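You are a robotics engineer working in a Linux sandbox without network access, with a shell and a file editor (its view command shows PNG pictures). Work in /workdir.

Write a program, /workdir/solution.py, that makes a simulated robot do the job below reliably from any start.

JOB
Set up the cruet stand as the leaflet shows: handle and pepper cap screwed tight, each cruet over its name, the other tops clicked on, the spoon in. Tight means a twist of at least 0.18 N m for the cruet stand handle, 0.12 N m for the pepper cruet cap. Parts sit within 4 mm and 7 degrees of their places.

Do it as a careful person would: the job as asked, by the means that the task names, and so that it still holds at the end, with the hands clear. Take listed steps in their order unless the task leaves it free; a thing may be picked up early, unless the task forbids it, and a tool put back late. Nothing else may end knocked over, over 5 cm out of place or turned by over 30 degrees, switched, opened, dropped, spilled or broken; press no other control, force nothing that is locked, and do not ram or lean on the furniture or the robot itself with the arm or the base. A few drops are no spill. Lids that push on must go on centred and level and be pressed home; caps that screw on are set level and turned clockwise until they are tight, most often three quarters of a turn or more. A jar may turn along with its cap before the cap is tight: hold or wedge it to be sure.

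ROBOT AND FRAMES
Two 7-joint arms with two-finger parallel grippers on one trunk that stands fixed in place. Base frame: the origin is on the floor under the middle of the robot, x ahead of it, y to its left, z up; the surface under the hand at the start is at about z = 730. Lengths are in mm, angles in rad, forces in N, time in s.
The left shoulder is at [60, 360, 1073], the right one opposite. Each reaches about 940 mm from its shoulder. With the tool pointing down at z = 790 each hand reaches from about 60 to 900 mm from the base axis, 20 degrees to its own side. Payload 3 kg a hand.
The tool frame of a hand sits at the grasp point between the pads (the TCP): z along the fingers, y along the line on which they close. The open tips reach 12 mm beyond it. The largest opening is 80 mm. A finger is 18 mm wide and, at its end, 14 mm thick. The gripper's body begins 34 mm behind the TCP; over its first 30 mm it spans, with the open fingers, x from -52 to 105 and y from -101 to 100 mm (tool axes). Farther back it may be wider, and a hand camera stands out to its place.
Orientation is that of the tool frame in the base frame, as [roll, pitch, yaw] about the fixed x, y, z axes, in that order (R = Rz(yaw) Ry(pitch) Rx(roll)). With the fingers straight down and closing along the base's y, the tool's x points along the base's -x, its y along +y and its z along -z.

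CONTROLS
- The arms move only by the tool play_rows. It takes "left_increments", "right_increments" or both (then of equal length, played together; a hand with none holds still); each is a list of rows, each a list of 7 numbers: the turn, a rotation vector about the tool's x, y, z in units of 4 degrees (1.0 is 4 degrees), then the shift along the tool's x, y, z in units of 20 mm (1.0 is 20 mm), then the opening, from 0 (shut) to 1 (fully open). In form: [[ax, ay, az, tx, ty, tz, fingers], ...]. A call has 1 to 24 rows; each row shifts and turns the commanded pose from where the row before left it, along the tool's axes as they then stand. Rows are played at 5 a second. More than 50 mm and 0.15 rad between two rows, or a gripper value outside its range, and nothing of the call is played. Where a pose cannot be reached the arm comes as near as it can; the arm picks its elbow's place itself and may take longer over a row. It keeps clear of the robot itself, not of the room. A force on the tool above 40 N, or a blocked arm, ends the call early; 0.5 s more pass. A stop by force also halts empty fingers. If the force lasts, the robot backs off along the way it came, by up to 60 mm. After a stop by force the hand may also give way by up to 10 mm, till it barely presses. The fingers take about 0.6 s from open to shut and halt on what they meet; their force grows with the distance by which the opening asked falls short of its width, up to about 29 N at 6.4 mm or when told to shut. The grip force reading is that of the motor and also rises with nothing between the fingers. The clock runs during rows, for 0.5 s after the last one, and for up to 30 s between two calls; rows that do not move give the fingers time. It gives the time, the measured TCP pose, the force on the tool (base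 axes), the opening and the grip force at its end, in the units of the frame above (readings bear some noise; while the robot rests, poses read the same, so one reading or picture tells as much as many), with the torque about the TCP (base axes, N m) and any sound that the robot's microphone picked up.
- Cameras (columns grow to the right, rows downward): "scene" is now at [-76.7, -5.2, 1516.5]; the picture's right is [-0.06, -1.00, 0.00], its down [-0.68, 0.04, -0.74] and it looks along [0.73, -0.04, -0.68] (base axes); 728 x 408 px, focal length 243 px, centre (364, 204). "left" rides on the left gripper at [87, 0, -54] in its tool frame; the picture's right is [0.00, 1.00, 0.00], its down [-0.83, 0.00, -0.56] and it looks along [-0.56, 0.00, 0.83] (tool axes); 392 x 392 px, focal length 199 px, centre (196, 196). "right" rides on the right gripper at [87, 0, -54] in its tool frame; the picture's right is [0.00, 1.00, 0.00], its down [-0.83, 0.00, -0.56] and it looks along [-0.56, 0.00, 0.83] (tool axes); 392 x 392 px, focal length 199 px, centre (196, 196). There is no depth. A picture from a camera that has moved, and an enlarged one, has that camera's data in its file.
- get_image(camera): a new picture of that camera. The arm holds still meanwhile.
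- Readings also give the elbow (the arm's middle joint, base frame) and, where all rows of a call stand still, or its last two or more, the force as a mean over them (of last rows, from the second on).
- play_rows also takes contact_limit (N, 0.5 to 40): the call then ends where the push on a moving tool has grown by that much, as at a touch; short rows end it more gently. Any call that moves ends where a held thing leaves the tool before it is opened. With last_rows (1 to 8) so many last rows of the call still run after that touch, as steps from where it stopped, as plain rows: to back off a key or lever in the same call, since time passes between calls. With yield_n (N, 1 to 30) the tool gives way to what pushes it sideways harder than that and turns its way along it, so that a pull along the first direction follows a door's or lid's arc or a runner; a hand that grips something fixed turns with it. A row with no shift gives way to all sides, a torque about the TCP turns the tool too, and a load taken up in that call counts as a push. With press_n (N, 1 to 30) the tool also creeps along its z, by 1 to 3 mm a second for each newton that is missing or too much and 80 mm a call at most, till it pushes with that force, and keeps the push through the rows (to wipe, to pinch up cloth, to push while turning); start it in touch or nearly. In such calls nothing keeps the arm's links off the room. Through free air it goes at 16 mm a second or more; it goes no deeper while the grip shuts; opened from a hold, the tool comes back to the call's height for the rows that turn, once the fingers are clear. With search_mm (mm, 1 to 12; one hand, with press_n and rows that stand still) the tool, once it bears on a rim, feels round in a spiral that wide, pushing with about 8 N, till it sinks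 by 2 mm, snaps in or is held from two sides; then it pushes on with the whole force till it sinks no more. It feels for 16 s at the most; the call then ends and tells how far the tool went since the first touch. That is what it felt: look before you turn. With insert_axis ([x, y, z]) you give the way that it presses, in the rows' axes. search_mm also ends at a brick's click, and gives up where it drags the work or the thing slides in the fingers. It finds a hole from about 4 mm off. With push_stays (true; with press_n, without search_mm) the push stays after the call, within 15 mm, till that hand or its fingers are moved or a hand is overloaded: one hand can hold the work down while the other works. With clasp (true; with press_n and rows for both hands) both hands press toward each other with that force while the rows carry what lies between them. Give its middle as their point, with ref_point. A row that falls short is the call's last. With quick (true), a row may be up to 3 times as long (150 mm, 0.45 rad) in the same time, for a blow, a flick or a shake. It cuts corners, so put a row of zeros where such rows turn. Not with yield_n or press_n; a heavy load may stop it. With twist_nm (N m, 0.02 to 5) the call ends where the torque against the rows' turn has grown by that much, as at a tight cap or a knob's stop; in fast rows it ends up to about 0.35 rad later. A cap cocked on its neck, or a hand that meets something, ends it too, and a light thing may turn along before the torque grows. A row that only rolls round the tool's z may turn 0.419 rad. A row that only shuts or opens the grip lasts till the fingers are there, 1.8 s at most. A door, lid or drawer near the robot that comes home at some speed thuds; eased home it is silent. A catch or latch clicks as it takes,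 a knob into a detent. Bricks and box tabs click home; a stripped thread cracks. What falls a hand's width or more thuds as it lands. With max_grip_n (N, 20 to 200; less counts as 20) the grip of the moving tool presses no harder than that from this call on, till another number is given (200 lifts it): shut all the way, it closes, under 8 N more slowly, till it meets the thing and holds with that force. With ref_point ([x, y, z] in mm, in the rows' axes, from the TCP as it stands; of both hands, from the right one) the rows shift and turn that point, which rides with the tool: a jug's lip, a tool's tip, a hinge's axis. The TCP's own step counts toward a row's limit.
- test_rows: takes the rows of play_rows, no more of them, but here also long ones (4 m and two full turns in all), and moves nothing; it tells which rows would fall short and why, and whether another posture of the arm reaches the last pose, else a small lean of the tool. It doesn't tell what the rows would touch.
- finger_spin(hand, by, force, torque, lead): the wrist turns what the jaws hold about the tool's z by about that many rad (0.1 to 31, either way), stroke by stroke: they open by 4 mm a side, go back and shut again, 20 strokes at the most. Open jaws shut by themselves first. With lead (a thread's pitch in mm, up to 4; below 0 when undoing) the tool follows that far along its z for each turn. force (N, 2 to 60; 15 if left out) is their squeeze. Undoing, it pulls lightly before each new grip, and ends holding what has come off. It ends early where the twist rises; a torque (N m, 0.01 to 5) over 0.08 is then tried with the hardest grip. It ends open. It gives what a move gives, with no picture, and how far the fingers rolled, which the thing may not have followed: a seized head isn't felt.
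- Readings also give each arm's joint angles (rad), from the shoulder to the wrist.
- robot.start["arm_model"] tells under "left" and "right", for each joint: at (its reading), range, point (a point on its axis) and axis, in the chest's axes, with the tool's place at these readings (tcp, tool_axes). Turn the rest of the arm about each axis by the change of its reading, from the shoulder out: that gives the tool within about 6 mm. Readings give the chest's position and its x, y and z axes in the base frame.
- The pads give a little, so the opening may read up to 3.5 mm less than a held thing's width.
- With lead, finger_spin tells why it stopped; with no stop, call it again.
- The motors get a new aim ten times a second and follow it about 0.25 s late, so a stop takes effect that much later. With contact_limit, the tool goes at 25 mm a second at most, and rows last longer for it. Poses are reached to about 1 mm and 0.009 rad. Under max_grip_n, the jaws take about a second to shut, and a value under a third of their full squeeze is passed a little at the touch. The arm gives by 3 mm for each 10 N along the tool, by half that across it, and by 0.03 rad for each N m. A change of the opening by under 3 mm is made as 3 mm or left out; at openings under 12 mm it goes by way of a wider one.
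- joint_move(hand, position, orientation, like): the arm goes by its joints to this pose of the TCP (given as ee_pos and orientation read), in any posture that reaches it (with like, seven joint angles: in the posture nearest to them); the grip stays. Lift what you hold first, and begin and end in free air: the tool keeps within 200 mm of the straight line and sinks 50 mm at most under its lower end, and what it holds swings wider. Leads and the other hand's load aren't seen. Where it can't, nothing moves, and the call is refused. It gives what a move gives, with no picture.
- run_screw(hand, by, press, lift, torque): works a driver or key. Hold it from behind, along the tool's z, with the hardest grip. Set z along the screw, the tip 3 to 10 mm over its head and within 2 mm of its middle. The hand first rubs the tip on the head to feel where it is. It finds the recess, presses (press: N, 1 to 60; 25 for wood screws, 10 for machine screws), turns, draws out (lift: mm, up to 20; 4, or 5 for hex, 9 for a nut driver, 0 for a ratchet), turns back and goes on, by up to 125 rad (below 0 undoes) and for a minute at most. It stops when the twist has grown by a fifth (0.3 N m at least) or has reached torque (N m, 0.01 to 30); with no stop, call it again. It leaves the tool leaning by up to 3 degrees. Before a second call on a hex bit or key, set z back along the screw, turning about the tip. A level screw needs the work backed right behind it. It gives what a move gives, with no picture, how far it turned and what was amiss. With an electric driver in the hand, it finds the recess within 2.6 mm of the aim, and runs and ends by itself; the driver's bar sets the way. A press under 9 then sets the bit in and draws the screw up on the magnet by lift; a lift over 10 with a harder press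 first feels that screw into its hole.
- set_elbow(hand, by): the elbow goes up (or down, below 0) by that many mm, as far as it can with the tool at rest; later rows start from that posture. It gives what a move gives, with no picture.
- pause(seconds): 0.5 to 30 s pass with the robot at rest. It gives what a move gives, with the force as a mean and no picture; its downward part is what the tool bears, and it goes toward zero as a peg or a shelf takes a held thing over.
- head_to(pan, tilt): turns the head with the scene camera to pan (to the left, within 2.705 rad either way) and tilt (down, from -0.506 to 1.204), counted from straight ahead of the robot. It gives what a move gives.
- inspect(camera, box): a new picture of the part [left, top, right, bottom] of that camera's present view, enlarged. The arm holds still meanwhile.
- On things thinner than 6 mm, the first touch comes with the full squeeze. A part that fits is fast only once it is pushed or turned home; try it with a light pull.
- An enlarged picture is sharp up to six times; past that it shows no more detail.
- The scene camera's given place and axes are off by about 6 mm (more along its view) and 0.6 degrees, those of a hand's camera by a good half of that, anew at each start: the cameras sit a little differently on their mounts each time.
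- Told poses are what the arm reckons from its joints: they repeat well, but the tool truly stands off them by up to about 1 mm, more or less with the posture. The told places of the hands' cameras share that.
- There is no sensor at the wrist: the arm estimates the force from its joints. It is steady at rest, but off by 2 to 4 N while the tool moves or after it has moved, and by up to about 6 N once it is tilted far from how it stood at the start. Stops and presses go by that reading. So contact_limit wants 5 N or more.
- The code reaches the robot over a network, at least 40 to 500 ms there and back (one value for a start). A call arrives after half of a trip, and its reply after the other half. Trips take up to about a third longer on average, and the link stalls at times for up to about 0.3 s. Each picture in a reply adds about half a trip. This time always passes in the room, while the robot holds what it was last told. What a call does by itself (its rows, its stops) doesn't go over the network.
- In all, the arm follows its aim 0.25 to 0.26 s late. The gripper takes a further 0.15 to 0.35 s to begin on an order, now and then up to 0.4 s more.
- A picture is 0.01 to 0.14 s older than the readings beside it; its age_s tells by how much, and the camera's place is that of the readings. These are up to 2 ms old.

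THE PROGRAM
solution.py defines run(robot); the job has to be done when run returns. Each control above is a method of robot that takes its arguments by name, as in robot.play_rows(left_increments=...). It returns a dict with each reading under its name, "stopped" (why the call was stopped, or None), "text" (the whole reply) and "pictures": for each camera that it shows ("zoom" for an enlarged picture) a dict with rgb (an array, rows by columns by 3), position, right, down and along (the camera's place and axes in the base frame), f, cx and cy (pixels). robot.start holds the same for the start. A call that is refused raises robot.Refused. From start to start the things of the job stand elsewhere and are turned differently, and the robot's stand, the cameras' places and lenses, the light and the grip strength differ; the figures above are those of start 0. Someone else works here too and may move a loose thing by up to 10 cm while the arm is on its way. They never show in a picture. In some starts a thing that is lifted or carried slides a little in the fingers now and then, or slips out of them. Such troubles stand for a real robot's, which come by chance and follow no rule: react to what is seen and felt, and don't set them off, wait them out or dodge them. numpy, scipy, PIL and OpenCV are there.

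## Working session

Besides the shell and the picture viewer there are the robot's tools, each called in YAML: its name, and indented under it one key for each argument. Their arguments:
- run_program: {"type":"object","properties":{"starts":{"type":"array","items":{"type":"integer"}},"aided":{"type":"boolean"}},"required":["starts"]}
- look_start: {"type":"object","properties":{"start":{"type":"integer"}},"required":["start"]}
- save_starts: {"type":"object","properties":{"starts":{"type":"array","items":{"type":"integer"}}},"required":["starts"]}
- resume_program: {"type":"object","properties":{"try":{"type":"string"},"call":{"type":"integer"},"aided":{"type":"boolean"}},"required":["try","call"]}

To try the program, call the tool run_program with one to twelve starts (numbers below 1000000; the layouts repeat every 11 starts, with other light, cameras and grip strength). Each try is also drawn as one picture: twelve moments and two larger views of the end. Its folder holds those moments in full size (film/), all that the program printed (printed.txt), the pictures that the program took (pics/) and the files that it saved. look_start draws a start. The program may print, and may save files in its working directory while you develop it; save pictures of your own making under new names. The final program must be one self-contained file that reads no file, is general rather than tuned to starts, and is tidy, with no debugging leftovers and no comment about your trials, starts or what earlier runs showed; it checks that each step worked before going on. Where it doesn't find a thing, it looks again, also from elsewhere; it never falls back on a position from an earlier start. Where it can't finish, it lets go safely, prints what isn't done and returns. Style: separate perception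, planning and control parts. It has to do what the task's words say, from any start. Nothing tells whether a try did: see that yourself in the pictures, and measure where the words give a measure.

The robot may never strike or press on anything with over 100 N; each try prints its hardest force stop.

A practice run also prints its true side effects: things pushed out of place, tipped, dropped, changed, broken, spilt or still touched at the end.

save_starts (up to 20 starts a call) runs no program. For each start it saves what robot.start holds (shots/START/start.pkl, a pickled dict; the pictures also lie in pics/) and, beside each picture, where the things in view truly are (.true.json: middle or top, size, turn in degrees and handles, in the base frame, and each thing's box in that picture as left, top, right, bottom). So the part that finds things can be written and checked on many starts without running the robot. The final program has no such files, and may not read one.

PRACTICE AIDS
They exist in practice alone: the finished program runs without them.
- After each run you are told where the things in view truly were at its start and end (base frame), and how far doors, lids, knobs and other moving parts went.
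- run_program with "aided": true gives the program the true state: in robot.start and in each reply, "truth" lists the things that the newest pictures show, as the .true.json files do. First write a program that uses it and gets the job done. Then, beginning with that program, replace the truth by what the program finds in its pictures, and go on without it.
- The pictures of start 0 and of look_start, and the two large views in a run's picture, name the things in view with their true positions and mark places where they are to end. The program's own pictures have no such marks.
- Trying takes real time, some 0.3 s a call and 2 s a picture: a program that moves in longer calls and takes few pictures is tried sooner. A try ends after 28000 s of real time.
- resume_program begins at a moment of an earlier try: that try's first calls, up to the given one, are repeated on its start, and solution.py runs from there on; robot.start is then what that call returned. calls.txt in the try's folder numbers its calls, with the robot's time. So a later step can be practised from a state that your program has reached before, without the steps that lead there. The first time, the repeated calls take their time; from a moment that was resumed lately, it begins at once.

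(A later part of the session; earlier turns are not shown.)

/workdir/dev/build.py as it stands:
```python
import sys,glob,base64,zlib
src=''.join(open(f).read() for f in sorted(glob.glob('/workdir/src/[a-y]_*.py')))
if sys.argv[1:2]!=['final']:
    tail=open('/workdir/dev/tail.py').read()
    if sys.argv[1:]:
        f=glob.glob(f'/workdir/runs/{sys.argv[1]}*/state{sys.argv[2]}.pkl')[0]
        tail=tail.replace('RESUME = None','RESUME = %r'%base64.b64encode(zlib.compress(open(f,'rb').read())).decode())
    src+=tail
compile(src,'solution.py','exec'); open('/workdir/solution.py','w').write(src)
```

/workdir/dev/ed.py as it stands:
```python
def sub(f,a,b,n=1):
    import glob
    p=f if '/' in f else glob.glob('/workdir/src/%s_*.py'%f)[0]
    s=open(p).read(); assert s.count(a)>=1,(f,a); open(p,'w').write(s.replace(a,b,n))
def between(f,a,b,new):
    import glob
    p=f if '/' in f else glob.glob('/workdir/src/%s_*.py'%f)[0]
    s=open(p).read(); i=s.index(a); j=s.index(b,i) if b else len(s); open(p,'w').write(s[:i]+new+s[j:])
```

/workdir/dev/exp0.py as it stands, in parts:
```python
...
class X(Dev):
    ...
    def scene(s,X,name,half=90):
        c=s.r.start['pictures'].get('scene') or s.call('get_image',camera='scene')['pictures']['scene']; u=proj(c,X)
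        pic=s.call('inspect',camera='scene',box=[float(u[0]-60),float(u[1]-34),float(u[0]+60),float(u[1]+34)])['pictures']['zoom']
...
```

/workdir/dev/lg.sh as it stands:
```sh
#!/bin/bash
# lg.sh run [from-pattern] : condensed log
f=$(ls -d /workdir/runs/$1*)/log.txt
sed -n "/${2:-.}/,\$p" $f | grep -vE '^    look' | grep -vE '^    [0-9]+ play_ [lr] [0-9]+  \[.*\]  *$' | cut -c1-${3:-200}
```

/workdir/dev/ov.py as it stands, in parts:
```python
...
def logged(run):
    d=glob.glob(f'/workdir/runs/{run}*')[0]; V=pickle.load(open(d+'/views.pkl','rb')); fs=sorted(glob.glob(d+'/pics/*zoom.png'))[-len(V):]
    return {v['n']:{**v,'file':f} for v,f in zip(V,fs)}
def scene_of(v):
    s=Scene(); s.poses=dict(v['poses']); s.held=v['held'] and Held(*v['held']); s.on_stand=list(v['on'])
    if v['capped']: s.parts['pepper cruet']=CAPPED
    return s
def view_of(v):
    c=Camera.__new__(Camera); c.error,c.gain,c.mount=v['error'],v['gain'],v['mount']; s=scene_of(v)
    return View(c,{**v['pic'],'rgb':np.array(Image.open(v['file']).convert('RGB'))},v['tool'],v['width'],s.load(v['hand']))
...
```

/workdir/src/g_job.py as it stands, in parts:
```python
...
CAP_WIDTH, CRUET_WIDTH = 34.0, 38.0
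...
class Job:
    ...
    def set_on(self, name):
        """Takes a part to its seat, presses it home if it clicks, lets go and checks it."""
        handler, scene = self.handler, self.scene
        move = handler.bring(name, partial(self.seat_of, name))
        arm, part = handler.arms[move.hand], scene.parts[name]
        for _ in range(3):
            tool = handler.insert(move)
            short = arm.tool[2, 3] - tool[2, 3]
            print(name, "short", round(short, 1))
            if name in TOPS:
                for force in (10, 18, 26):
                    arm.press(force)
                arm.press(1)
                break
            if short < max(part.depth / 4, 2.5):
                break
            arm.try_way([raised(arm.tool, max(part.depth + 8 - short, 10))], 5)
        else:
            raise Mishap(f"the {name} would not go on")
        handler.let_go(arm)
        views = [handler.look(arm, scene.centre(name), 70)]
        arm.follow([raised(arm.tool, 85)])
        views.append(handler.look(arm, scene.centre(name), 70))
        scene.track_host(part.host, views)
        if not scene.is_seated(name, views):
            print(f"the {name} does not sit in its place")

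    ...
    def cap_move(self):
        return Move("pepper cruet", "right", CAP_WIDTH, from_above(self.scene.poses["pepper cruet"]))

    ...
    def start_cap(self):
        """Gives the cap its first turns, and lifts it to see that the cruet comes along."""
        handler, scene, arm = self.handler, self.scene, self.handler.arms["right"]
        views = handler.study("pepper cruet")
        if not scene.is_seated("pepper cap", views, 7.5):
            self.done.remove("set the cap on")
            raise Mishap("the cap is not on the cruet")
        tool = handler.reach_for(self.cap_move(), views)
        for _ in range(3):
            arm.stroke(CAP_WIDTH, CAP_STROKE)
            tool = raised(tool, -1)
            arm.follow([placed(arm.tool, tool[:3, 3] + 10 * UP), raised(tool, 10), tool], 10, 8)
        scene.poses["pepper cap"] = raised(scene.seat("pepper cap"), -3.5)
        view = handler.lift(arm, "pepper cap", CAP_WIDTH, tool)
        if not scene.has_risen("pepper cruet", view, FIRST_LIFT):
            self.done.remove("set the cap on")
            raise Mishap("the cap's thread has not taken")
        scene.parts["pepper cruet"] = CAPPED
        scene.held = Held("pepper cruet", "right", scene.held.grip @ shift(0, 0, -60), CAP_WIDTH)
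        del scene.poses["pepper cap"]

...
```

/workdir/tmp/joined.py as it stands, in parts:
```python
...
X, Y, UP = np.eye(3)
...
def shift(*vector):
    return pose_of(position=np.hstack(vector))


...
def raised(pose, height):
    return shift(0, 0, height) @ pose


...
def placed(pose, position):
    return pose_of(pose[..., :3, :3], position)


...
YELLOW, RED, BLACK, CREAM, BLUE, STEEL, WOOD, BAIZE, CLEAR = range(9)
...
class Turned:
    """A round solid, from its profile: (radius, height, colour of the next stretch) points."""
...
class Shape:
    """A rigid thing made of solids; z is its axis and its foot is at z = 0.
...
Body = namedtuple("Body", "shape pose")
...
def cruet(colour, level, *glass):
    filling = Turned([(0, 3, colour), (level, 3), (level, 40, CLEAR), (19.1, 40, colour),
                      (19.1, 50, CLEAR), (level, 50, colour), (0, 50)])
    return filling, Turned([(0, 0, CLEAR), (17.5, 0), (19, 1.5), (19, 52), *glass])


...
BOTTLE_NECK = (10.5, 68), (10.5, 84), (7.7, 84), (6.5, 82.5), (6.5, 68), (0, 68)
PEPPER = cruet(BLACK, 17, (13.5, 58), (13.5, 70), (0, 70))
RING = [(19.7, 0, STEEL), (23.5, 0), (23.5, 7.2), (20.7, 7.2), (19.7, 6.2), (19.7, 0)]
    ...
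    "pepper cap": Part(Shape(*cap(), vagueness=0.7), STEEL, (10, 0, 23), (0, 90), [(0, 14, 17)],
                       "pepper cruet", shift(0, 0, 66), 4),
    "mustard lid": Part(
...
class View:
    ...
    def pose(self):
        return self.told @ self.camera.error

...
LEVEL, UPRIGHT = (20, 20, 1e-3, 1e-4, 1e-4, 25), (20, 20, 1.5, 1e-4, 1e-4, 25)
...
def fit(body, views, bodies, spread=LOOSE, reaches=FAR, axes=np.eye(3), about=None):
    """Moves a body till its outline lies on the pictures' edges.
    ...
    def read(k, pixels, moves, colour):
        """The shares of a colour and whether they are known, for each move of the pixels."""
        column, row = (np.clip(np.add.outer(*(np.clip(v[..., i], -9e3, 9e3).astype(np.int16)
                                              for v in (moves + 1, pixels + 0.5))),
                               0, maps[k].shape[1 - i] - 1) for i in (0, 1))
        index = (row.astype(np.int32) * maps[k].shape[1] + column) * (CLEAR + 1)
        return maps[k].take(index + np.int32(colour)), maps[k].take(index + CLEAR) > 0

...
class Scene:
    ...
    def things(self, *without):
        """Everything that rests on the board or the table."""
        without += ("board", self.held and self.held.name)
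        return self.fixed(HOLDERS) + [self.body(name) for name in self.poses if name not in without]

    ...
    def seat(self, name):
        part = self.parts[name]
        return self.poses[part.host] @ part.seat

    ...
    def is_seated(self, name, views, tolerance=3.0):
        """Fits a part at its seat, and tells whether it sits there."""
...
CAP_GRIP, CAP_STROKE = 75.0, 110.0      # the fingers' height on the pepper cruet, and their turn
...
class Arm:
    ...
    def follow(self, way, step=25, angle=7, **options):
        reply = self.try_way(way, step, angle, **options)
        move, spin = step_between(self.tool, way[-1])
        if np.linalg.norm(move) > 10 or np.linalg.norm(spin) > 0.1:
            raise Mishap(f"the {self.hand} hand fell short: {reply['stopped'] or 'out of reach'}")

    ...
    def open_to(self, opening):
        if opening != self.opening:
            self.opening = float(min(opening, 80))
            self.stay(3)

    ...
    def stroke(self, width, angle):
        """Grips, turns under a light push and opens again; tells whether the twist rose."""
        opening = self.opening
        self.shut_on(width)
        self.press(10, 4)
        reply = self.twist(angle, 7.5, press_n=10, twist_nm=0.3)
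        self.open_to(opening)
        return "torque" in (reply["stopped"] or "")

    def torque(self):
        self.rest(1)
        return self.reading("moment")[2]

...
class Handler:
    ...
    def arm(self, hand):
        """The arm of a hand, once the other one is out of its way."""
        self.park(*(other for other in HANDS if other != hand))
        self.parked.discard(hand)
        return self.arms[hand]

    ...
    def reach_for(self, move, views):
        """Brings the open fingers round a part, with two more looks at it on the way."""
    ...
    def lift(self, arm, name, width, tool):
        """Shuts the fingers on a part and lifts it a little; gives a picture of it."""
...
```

```bash
cd /workdir && export OMP_NUM_THREADS=1 OPENBLAS_NUM_THREADS=1 && cat > tmp/t15.py <<'E'
exec(open('dev/ov.py').read())
Lg=logged('030')
for level in (17,17.8,18.6):
  for z0 in (3,1):
    fill=Turned([(0, z0, BLACK), (level, z0), (level, 40, CLEAR), (19.1, 40, BLACK),(19.1, 50, CLEAR), (level, 50, BLACK), (0, 50)])
    sh=Shape(fill,PEPPER[1],is_round=True)
    out=[]
    for ns in ([531],[534],[537],[531,534],[531,534,537],[499,503],[473],[476]):
        ns=[n for n in ns if n in Lg]
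        vs=[view_of(Lg[n]) for n in ns]; s=scene_of(Lg[ns[0]]); t=np.array(Lg[ns[0]]['truth']['pepper cruet']['centre'])
        f=fit(Body(sh,s.poses['pepper cruet']),vs,s.things('pepper cruet'),UPRIGHT)
        out.append('%s %.2f'%(np.round(f.pose[:3,3]+35*UP-t,1),f.support))
    print(level,z0,' | '.join(out))
E
python tmp/t15.py
```

```text
17 3 [ 0.6 -0.9 -0.6] 0.36 | [ 2.7 -1.1  0.7] 0.36 | [ 2.8 -0.5 -0.1] 0.37 | [ 2.6 -1.1  0.9] 0.37 | [ 2.4 -0.9  0.1] 0.36 | [ 0.9 -0.9  1.7] 0.40 | [ 0.8 -0.3 -0.4] 0.49 | [ 0.9 -0.4  0.3] 0.42
17 1 [ 1.2 -1.  -0.3] 0.36 | [ 2.2 -1.1  0.5] 0.36 | [ 2.2 -0.7 -0.5] 0.36 | [ 2.1 -1.   0.7] 0.36 | [ 1.8 -0.9 -0. ] 0.35 | [ 0.9 -0.9  1.7] 0.40 | [ 0.8 -0.3 -0.4] 0.48 | [ 0.9 -0.4  0.3] 0.42
17.8 3 [ 1.9 -0.9  0.2] 0.40 | [ 1.5 -0.9  0.3] 0.38 | [ 1.9 -0.8 -0.2] 0.38 | [ 2.  -0.9  0.9] 0.39 | [ 1.9 -0.9  0.5] 0.38 | [ 0.7 -1.3  2.5] 0.43 | [ 0.3  0.3 -0.4] 0.49 | [ 0.5 -0.1 -0.2] 0.40
17.8 1 [ 1.7 -0.9  0.2] 0.39 | [ 0.7 -1.  -0.2] 0.38 | [ 0.9 -1.  -0.7] 0.37 | [ 1.4 -1.   0.3] 0.38 | [ 0.8 -1.  -0.2] 0.37 | [ 0.7 -1.4  2.5] 0.43 | [ 0.3  0.4 -0.4] 0.48 | [ 0.5 -0.1 -0.2] 0.40
18.6 3 [ 0.8 -0.8  0.2] 0.44 | [ 0.6 -1.   0.4] 0.45 | [ 0.6 -1.  -0.1] 0.39 | [ 0.8 -0.9  0.5] 0.44 | [ 0.6 -0.9  0.2] 0.43 | [ 0.8 -1.   2.3] 0.46 | [ 0.   0.3 -0.8] 0.49 | [ 1.1 -0.4  0.4] 0.39
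18.6 1 [ 0.7 -0.8  0.1] 0.44 | [ 0.4 -1.   0.3] 0.45 | [ 0.1 -1.1 -0. ] 0.39 | [ 0.6 -0.9  0.3] 0.44 | [ 0.4 -1.   0.2] 0.43 | [ 0.8 -1.   2.2] 0.47 | [ 0.1  0.3 -0.8] 0.49 | [ 1.1 -0.4  0.3] 0.39
```

```bash
cd /workdir && python - <<'E'
exec(open('dev/ed.py').read())
sub('b','cruet(BLACK, 17,','cruet(BLACK, 18.6,')
sub('b','''                       "pepper cruet", shift(0, 0, 66), 4),''','''                       "pepper cruet", shift(0, 0, 66), 4),''')
sub('e','''        self.open_to(opening)
        return "torque" in (reply["stopped"] or "")''','''        self.open_to(opening)
        self.follow([raised(self.tool, 8)])
        return "torque" in (reply["stopped"] or "")''')
sub('e','''        self.open_to(opening)
        return held - self.torque()''','''        self.open_to(opening)
        return held - self.torque()''')
between('g','        tool = handler.reach_for(self.cap_move(), views)','        if not scene.has_risen','''        tool = handler.reach_for(self.cap_move(), views)
        arm.stroke(CAP_WIDTH, CAP_STROKE)
        tool = placed(arm.tool, tool[:3, 3] - UP)
        arm.follow([tool], 4)
        scene.poses["pepper cap"] = raised(scene.seat("pepper cap"), -1)
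        view = handler.lift(arm, "pepper cap", CAP_WIDTH, tool)
''')
sub('g','''        """Gives the cap its first turns, and lifts it''','''        """Gives the cap its first turn, and lifts it''')
sub('g','''scene.held.grip @ shift(0, 0, -60), CAP_WIDTH)''','''scene.held.grip @ shift(0, 0, -62), CAP_WIDTH)''')
sub('g','''            if short < max(part.depth / 4, 2.5):''','''            if short < max(part.depth / 4, 2.5) or name == "pepper cap":''')
sub('g','''        if not scene.is_seated("pepper cap", views, 7.5):''','''        if not scene.is_seated("pepper cap", views, 5):''')
E
sed -n '/def tighten_cap/,/def review/p' src/g_job.py | head -5; python dev/build.py 029 445
```

```text
    def tighten_cap(self):
        """Holds the cruet up in the left hand while the right one screws the cap home."""
        handler, scene, name = self.handler, self.scene, "pepper cruet"
        left, right = handler.arms["left"], handler.arms["right"]
        if not scene.held:
```

resume_program:
  try: "029_start0"
  call: 445
  aided: true

```text
start 0: the program ran to its end; ended at 1493 s after 341 calls; force stops 0; side effects: none; picture: runs/031_start0/film.png
truly, at the start (base frame, mm): cruet stand base middle [741.0, -47.0, 782.0], turned -91.0 degrees; cruet ring frame middle [839.0, -381.0, 752.0], turned 88.0 degrees; oil cruet middle [793.0, 218.0, 784.0], turned -1.0 degrees; vinegar cruet middle [622.0, 205.0, 784.0], turned -77.0 degrees; pepper cruet middle [873.0, 84.0, 777.0], turned 131.0 degrees; mustard cruet middle [870.0, -26.0, 774.0], turned 7.0 degrees; mustard spoon middle [851.0, -253.0, 751.0], turned -92.0 degrees; cruet stand handle middle [665.0, -277.0, 749.0], turned 36.0 degrees; oil stopper middle [705.0, 306.0,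 752.0], turned 164.0 degrees; vinegar stopper middle [765.0, 67.0, 752.0], turned -2.0 degrees; pepper cruet cap middle [753.0, -216.0, 755.0], turned 173.0 degrees; mustard cruet lid middle [603.0, -395.0, 750.0], turned -141.0 degrees; green baize board middle [741.0, -47.0, 758.0], turned -91.0 degrees
truly, at the end (base frame, mm): cruet stand base middle [741.0, -47.0, 782.0], turned -93.0 degrees; cruet ring frame middle [741.0, -48.0, 797.0], turned 178.0 degrees; oil cruet middle [771.0, -19.0, 798.0], turned 16.0 degrees; vinegar cruet middle [625.0, -122.0, 784.0], turned -107.0 degrees; pepper cruet middle [631.0, 47.0, 777.0], turned 170.0 degrees; mustard cruet middle [756.0, 153.0, 774.0], turned -8.0 degrees; mustard spoon middle [851.0, -253.0, 751.0], turned -92.0 degrees; cruet stand handle middle [741.0, -47.0, 866.0], turned 98.0 degrees; oil stopper middle [705.0, 306.0, 752.0], turned 164.0 degrees; pepper cruet cap middle [631.0, 47.0, 815.0], turned 84.0 degrees; mustard cruet lid middle [604.0, -395.0, 750.0], turned -141.0 degrees
pepper cap short 0.0
While trying to start the cap: the right grip is 0 mm wide instead of 34.
cap 0.42
oil cruet short -0.1
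While trying to mount the vinegar cruet: the base is no longer where it was.
While trying to mount the vinegar cruet: the stand was not found.
While trying to mount the vinegar cruet: the stand was not found.
Not done: mount the vinegar cruet; mount the pepper cruet; mount the mustard cruet; mount the oil stopper; mount the vinegar stopper; mount the mustard lid; mount the spoon; check the stand
```

```bash
cd /workdir && dev/lg.sh 031 'start the cap' 215 | sed 's/ q \[[^]]*\]//' | grep -v ' joint ' | head -150
```

```text
===== start the cap () call 546 [85s]
study pepper cruet [85s]
   find pepper cruet True s0.38 err [ 1.1 -0.2 -0.9] t0/0 y-45/83@0
   is_seated pepper cap True s0.45 seen 364 off [-0.6 -0.   1.3] 1.5 err [ 0.7 -0.2  0.4] t0/0 y-45/177@0
reach_for pepper cruet right [ 631.1 -278.2  816.1] az70 l0 r0 -> False [97s]
   refit pepper cruet True s0.38 err [ 1.3 -0.7 -0.9] t0/0 y-45/83@0
   refit pepper cruet True s0.38 err [ 1.3 -0.7 -0.9] t0/0 y-45/83@0
    566 play_ r 10 {'contact_limit': 8} [ 631.7 -278.8  823.4] az70 l1 r0 F [ 0.2 -0.6 -0.6] Mz 0.13 w 44.4  
    567 play_ r 2 {'contact_limit': 8} [ 631.5 -278.6  816. ] az70 l0 r0 F [ 0.  -1.   0.2] Mz 0.0 w 44.4  
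    570 play_ r 4 {'press_n': 10} [ 631.6 -277.7  816.2] az70 l0 r0 F [-3.2 -2.3 11.8] Mz -0.05 w 33.2  
    571 play_ r 15 {'press_n': 10, 'twist_nm': 0.3} [ 632.2 -279.   814.8] az-40 l0 r0 F [-1.9 -4.9  9.2] Mz -0.07 w 33.2  
    577 play_ r 4  [ 630.4 -277.9  845.9] az-40 l0 r0 F [ 0.1 -1.4 -0.3] Mz -0.17 w 0.0 stopped in row 4 (right hand): the held thing left the tool; the commanded pose is now the measured one
!!!!! MISHAP the right grip is 0 mm wide instead of 34
recover [117s]
    580 play_ r 23 {'contact_limit': 10} [ 629.7 -277.9  955.4] az-40 l0 r0 F [ 0.5 -1.5 -1. ] Mz -0.12 w 44.0  
find_stand [118s]
   find_stand True err [ 0.8 -1.2  1. ] t0/0 y-3/-93@0
===== start the cap () call 591 [134s]
study pepper cruet [134s]
   find pepper cruet True s0.27 err [ 3.4  5.2 -0.9] t0/0 y-45/75@0
   is_seated pepper cap True s0.45 seen 361 off [-2.8 -5.2  0.4] 6.0 err [ 0.6 -0.   0.5] t0/0 y-45/61@0
reach_for pepper cruet right [ 630.4 -276.8  816.1] az70 l0 r0 -> False [146s]
   refit pepper cruet True s0.29 err [ 3.9  6.3 -0.9] t0/0 y-45/75@0
   refit pepper cruet True s0.33 err [ 2.4  1.4 -0.9] t0/0 y-45/75@0
    614 play_ r 10 {'contact_limit': 8} [ 629.8 -281.3  823.6] az70 l0 r0 F [-0.1 -1.2  0.7] Mz -0.01 w 44.0  
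    615 play_ r 2 {'contact_limit': 8} [ 629.8 -280.6  816.4] az70 l0 r0 F [-0.8 -1.7 -1.1] Mz 0.04 w 44.0  
    618 play_ r 4 {'press_n': 10} [ 629.8 -280.1  816.1] az70 l0 r0 F [-3.7  0.3 10.4] Mz 0.04 w 33.2  
    619 play_ r 15 {'press_n': 10, 'twist_nm': 0.3} [ 629.6 -281.6  815. ] az-40 l1 r0 F [-0.6 -5.   9.2] Mz -0.04 w 33.2  
   refit_held pepper cap s0.42 seen 143 err [ 1.5 -2.   0.7] t2/1 y-45/-51@0 in tool [-0.4 -0.4  8.5] lean 2.2
   has_risen pepper cruet True s0.42
===== tighten the cap () call 627 [167s]
   refit_held pepper cruet s0.37 seen 381 err [2.4 1.1 2.9] t2/1 y54/169@0 in tool [-1.2 -1.5 70.2] lean 1.7
    637 play_ l 14 {'contact_limit': 8} [601.  -56.2 957.4] az-75 l105 r0 F [-0.3  0.3 -1.5] Mz -0.02 w 70.0  
    641 finge r 0  [ 602.7  -60.9 1008.2] az-20 l0 r0 F [ 0.1 -0.9  0.6] Mz -0.05 w 51.2 the twist at the wrist rose to the torque asked for {'fingers rolled': 5.096, 'strokes': 4}
   refit_held pepper cruet s0.38 seen 374 err [ 0.5 -1.2  1.6] t1/0 y-29/171@0 in tool [-1.8 -0.6 68.2] lean 1.1
put_down pepper cruet right [ 602.6  -60.8 1007.8] az-24 l0 r0 -> [633.4  44.  812.3] az-25 l1 r0 [220s]
   refit_held pepper cruet s0.34 seen 376 err [ 0.7 -2.   1.2] t3/1 y-30/171@0 in tool [-4.3 -1.7 68.2] lean 3.7
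    663 play_ r 6 {'contact_limit': 8} [634.1  45.1 824.7] az132 l4 r180 F [-0.8 -0.7  0.5] Mz -0.12 w 33.2  
    664 play_ r 14 {'contact_limit': 6} [634.5  44.3 812.8] az132 l4 r180 F [ 0.  -1.  -0.7] Mz -0.05 w 33.2 stopped in row 10 (right hand): the force on the tool changed by as much as was asked;
let_go [228s]
===== mount the oil cruet () call 666 [229s]
study oil cruet [229s]
   find oil cruet True s0.56 err [ 0.8 -0.7 -0.9] t0/0 y-0/-1@0
reach_for oil cruet left [795.9 225.2 820.7] az-105 l40 r0 -> [771.8 -13.1 836.6] az-93 l40 r0 [242s]
   refit oil cruet True s0.61 err [ 0.7 -1.1 -0.9] t0/0 y-0/-1@0
   refit oil cruet True s0.62 err [ 0.7 -1.2 -0.9] t0/0 y-0/-1@0
    690 play_ l 9 {'contact_limit': 8} [797.7 229.6 826.4] az-105 l40 r0 F [ 1.1 -0.3 -0.5] Mz 0.15 w 31.2  
    691 play_ l 2 {'contact_limit': 8} [794.9 224.6 821. ] az-105 l40 r0 F [-2.  -0.6 -1.2] Mz -0.01 w 31.2  
   refit_held oil cruet s0.57 seen 331 err [ 0.6 -0.3 -0.5] t1/1 y-0/4@0 in tool [44.1  0.4 67.7] lean -39.7
insert oil cruet left [796.  225.  849.6] az-106 l40 r0 -> [771.5 -12.1 837.3] az-93 l40 r0 [254s]
   refit_held oil cruet s0.67 seen 130 err [ 0.3 -0.2 -0.5] t0/0 y12/16@0 in tool [44.1  0.6 67.2] lean -39.9
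   track 1 views s0.53 seen 1238 moved [-0.2  0.3 -2.2] y-2.6
   track 1 views s0.53 seen 1240 moved [-0. -0. -0.] y-2.6
   track_host base True err [ 0.6 -1.  -1.2] t0/0 y-3/-93@0
   refit_held oil cruet s0.63 seen 154 err [ 0.2 -0.9 -0.8] t1/0 y12/16@0 in tool [43.3  0.4 67.9] lean -38.9
   track 1 views s0.48 seen 974 moved [0.  1.2 1. ] y-2.6
   track 2 views s0.50 seen 2221 moved [ 0.  -0.5 -0.5] y-2.5
   track_host base True err [ 0.7 -0.4 -0.7] t0/0 y-3/-93@0
   refit_held oil cruet s0.53 seen 300 err [-0.3 -0.7 -1.2] t1/1 y12/16@0 in tool [43.7  0.1 68.5] lean -39.5
   track 1 views s0.50 seen 884 moved [-0.4  0.  -0.2] y-2.8
   track 3 views s0.50 seen 3111 moved [ 0.2 -0.1  0.1] y-2.6
   track_host base True err [ 0.5 -0.4 -0.8] t0/0 y-3/-93@0
    708 play_ l 24 {'contact_limit': 6} [770.8 -10.2 835.9] az-92 l40 r0 F [ 0.5 -1.9 -0.6] Mz -0.08 w 19.6  
    709 play_ l 2 {'contact_limit': 6} [771.  -10.2 835.8] az-92 l40 r0 F [ 0.3 -0.4 -2.2] Mz -0.1 w 19.6 stopped in row 2 (left hand): the force on the tool changed by as much as was asked; 
let_go [273s]
   track 1 views s0.47 seen 1228 moved [-0.1 -0.1  0.1] y-2.3
   track 2 views s0.43 seen 2106 moved [-0.1  0.1 -0.1] y-2.1
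   track_host base True err [ 0.3 -0.5 -0.8] t0/0 y-2/-93@0
   is_seated oil cruet True s0.56 seen 646 off [ 0.6 -0.1  0.1] 1.5 err [ 0.4 -0.9 -0.8] t1/0 y-2/16@0
===== mount the vinegar cruet () call 716 [278s]
study vinegar cruet [278s]
   find vinegar cruet True s0.46 err [ 0.7  0.1 -0.9] t0/0 y-0/-77@0
reach_for vinegar cruet right [620.6 203.3 825.3] az30 l50 r180 -> [708.8 -76.4 839.3] az28 l50 r180 [293s]
   refit vinegar cruet True s0.47 err [ 0.9 -0.1 -0.9] t0/0 y0/-77@0
   refit vinegar cruet True s0.47 err [ 0.7 -0.2 -0.9] t0/0 y0/-77@0
    741 play_ r 9 {'contact_limit': 8} [615.6 200.4 829.6] az30 l50 r180 F [0.  0.8 0.7] Mz -0.2 w 31.2  
    742 play_ r 2 {'contact_limit': 8} [620.4 202.6 826.2] az30 l50 r180 F [-0.2 -1.4  0.3] Mz -0.13 w 31.2  
   refit_held vinegar cruet s0.52 seen 103 err [ 0.7 -0.1 -0.4] t2/0 y-0/-77@0 in tool [-61.9  -0.7  58.8] lean 48.5
insert vinegar cruet right [620.2 203.3 854.8] az30 l50 r180 -> [709.1 -75.8 840.5] az13 l48 r180 [307s]
   refit_held vinegar cruet s0.52 seen 92 err [ 2.   0.3 -4.2] t2/2 y-17/-94@0 in tool [-62.8  -0.9  62.9] lean 46.7
   track 1 views s0.38 seen 1026 moved [ 1.2 -0.4 -0.1] y-2.7
   track 1 views s0.38 seen 1019 moved [-0.  -0.   0.3] y-2.7
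   track_host base True err [ 1.4 -1.  -0.8] t0/0 y-3/-93@0
   refit_held vinegar cruet s0.55 seen 102 err [ 0.5 -0.7 -6.3] t1/3 y-17/-94@0 in tool [-63.9  -0.6  64.2] lean 45.8
   track 1 views s0.38 seen 995 moved [-0.9 -0.5  1.8] y-2.7
   track 2 views s0.35 seen 1833 moved [0.4 0.3 0.2] y-2.9
   track_host base True err [ 0.9 -1.1 -0.4] t0/0 y-3/-93@0
   refit_held vinegar cruet s0.38 seen 143 err [ 0.6 -0.3 -6.3] t1/4 y-17/-94@0 in tool [-64.3  -0.3  65.1] lean 45.1
   track 1 views s0.29 seen 213 moved [-2.   3.7 -2.6] y-3.7
   track 3 views s0.15 seen 914 moved [ 0.2 -0.9  0.5] y-2.6
   track_host base False err [-1.   2.6 -6.3] t0/0 y-4/-93@0
!!!!! MISHAP the base is no longer where it was
recover [324s]
    759 play_ r 16 {'contact_limit': 10} [691.6 -96.4 944.3] az13 l46 r180 F [-0.6 -1.6 -1. ] Mz -0.17 w 19.6  
find_stand [328s]
   find_stand False err [-1.   2.6 -6.3] t0/0 y-4/-93@0
recover [345s]
    769 play_ r 18 {'contact_limit': 10} [ 649.7   34.3 1092.8] az0 l32 r180 F [-0.8  0.2 -0.9] Mz -0.13 w 19.6  
find_stand [353s]
   find_stand False err [-1.   2.6 -6.3] t0/0 y-4/-93@0
    778 play_ r 24 {'contact_limit': 6} [ 650.  -122.4  953.6] az0 l32 r180 F [ 0.3 -0.4  0.4] Mz 0.06 w 19.6  
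    779 play_ r 24 {'contact_limit': 6} [ 649.2 -122.8  905.1] az0 l32 r180 F [-0.5  0.7 -1.5] Mz -0.03 w 19.6  
    780 play_ r 24 {'contact_limit': 6} [ 648.8 -123.1  856.5] az0 l32 r180 F [-1.1 -2.1 -0.6] Mz 0.07 w 19.6  
    781 play_ r 24 {'contact_limit': 6} [ 648.5 -123.   829. ] az0 l32 r180 F [-2.  -0.3  1.9] Mz -0.13 w 19.6 stopped in row 16 (right hand): the force on the tool changed by as much as was 
let_go [389s]
END [392s]
```

View /workdir/runs/031_start0/film.png

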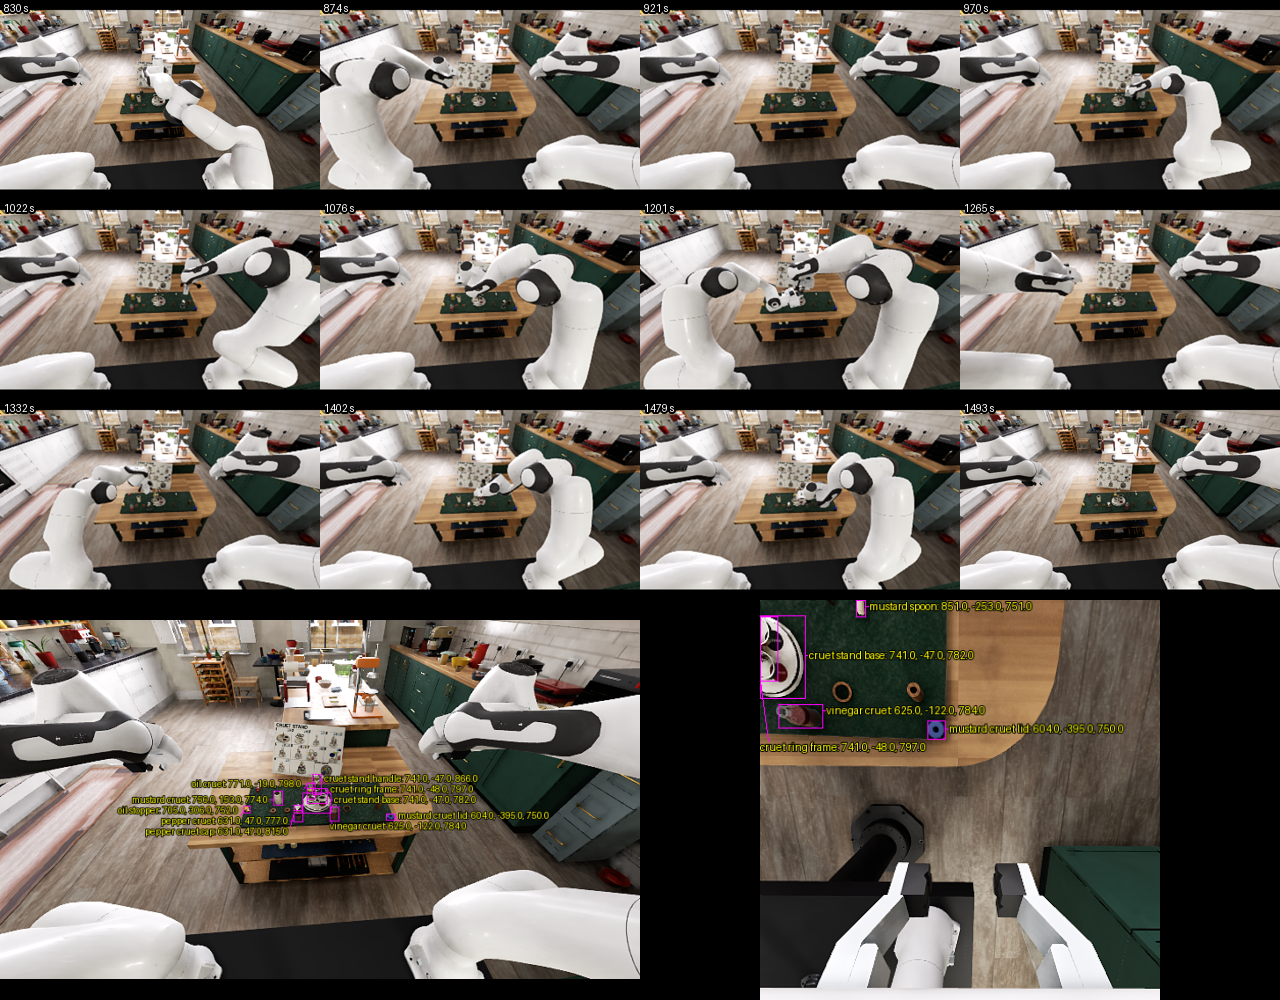

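```bash
cd /workdir && sed -n '/mount the vinegar/,/MISHAP/p' runs/031*/log.txt | grep look | tr '\n' ' '; S=480 C=4 python dev/ov.py 031 $(sed -n '/mount the vinegar/,/MISHAP/p' runs/031*/log.txt | grep look | tail -4 | awk '{print $2}' | paste -sd,) 2>&1 | tail -3
```

```text
    look 723 pic 45     look 727 pic 46     look 737 pic 47     look 740 pic 48     look 747 pic 49     look 751 pic 50     look 754 pic 51     look 757 pic 52 
```

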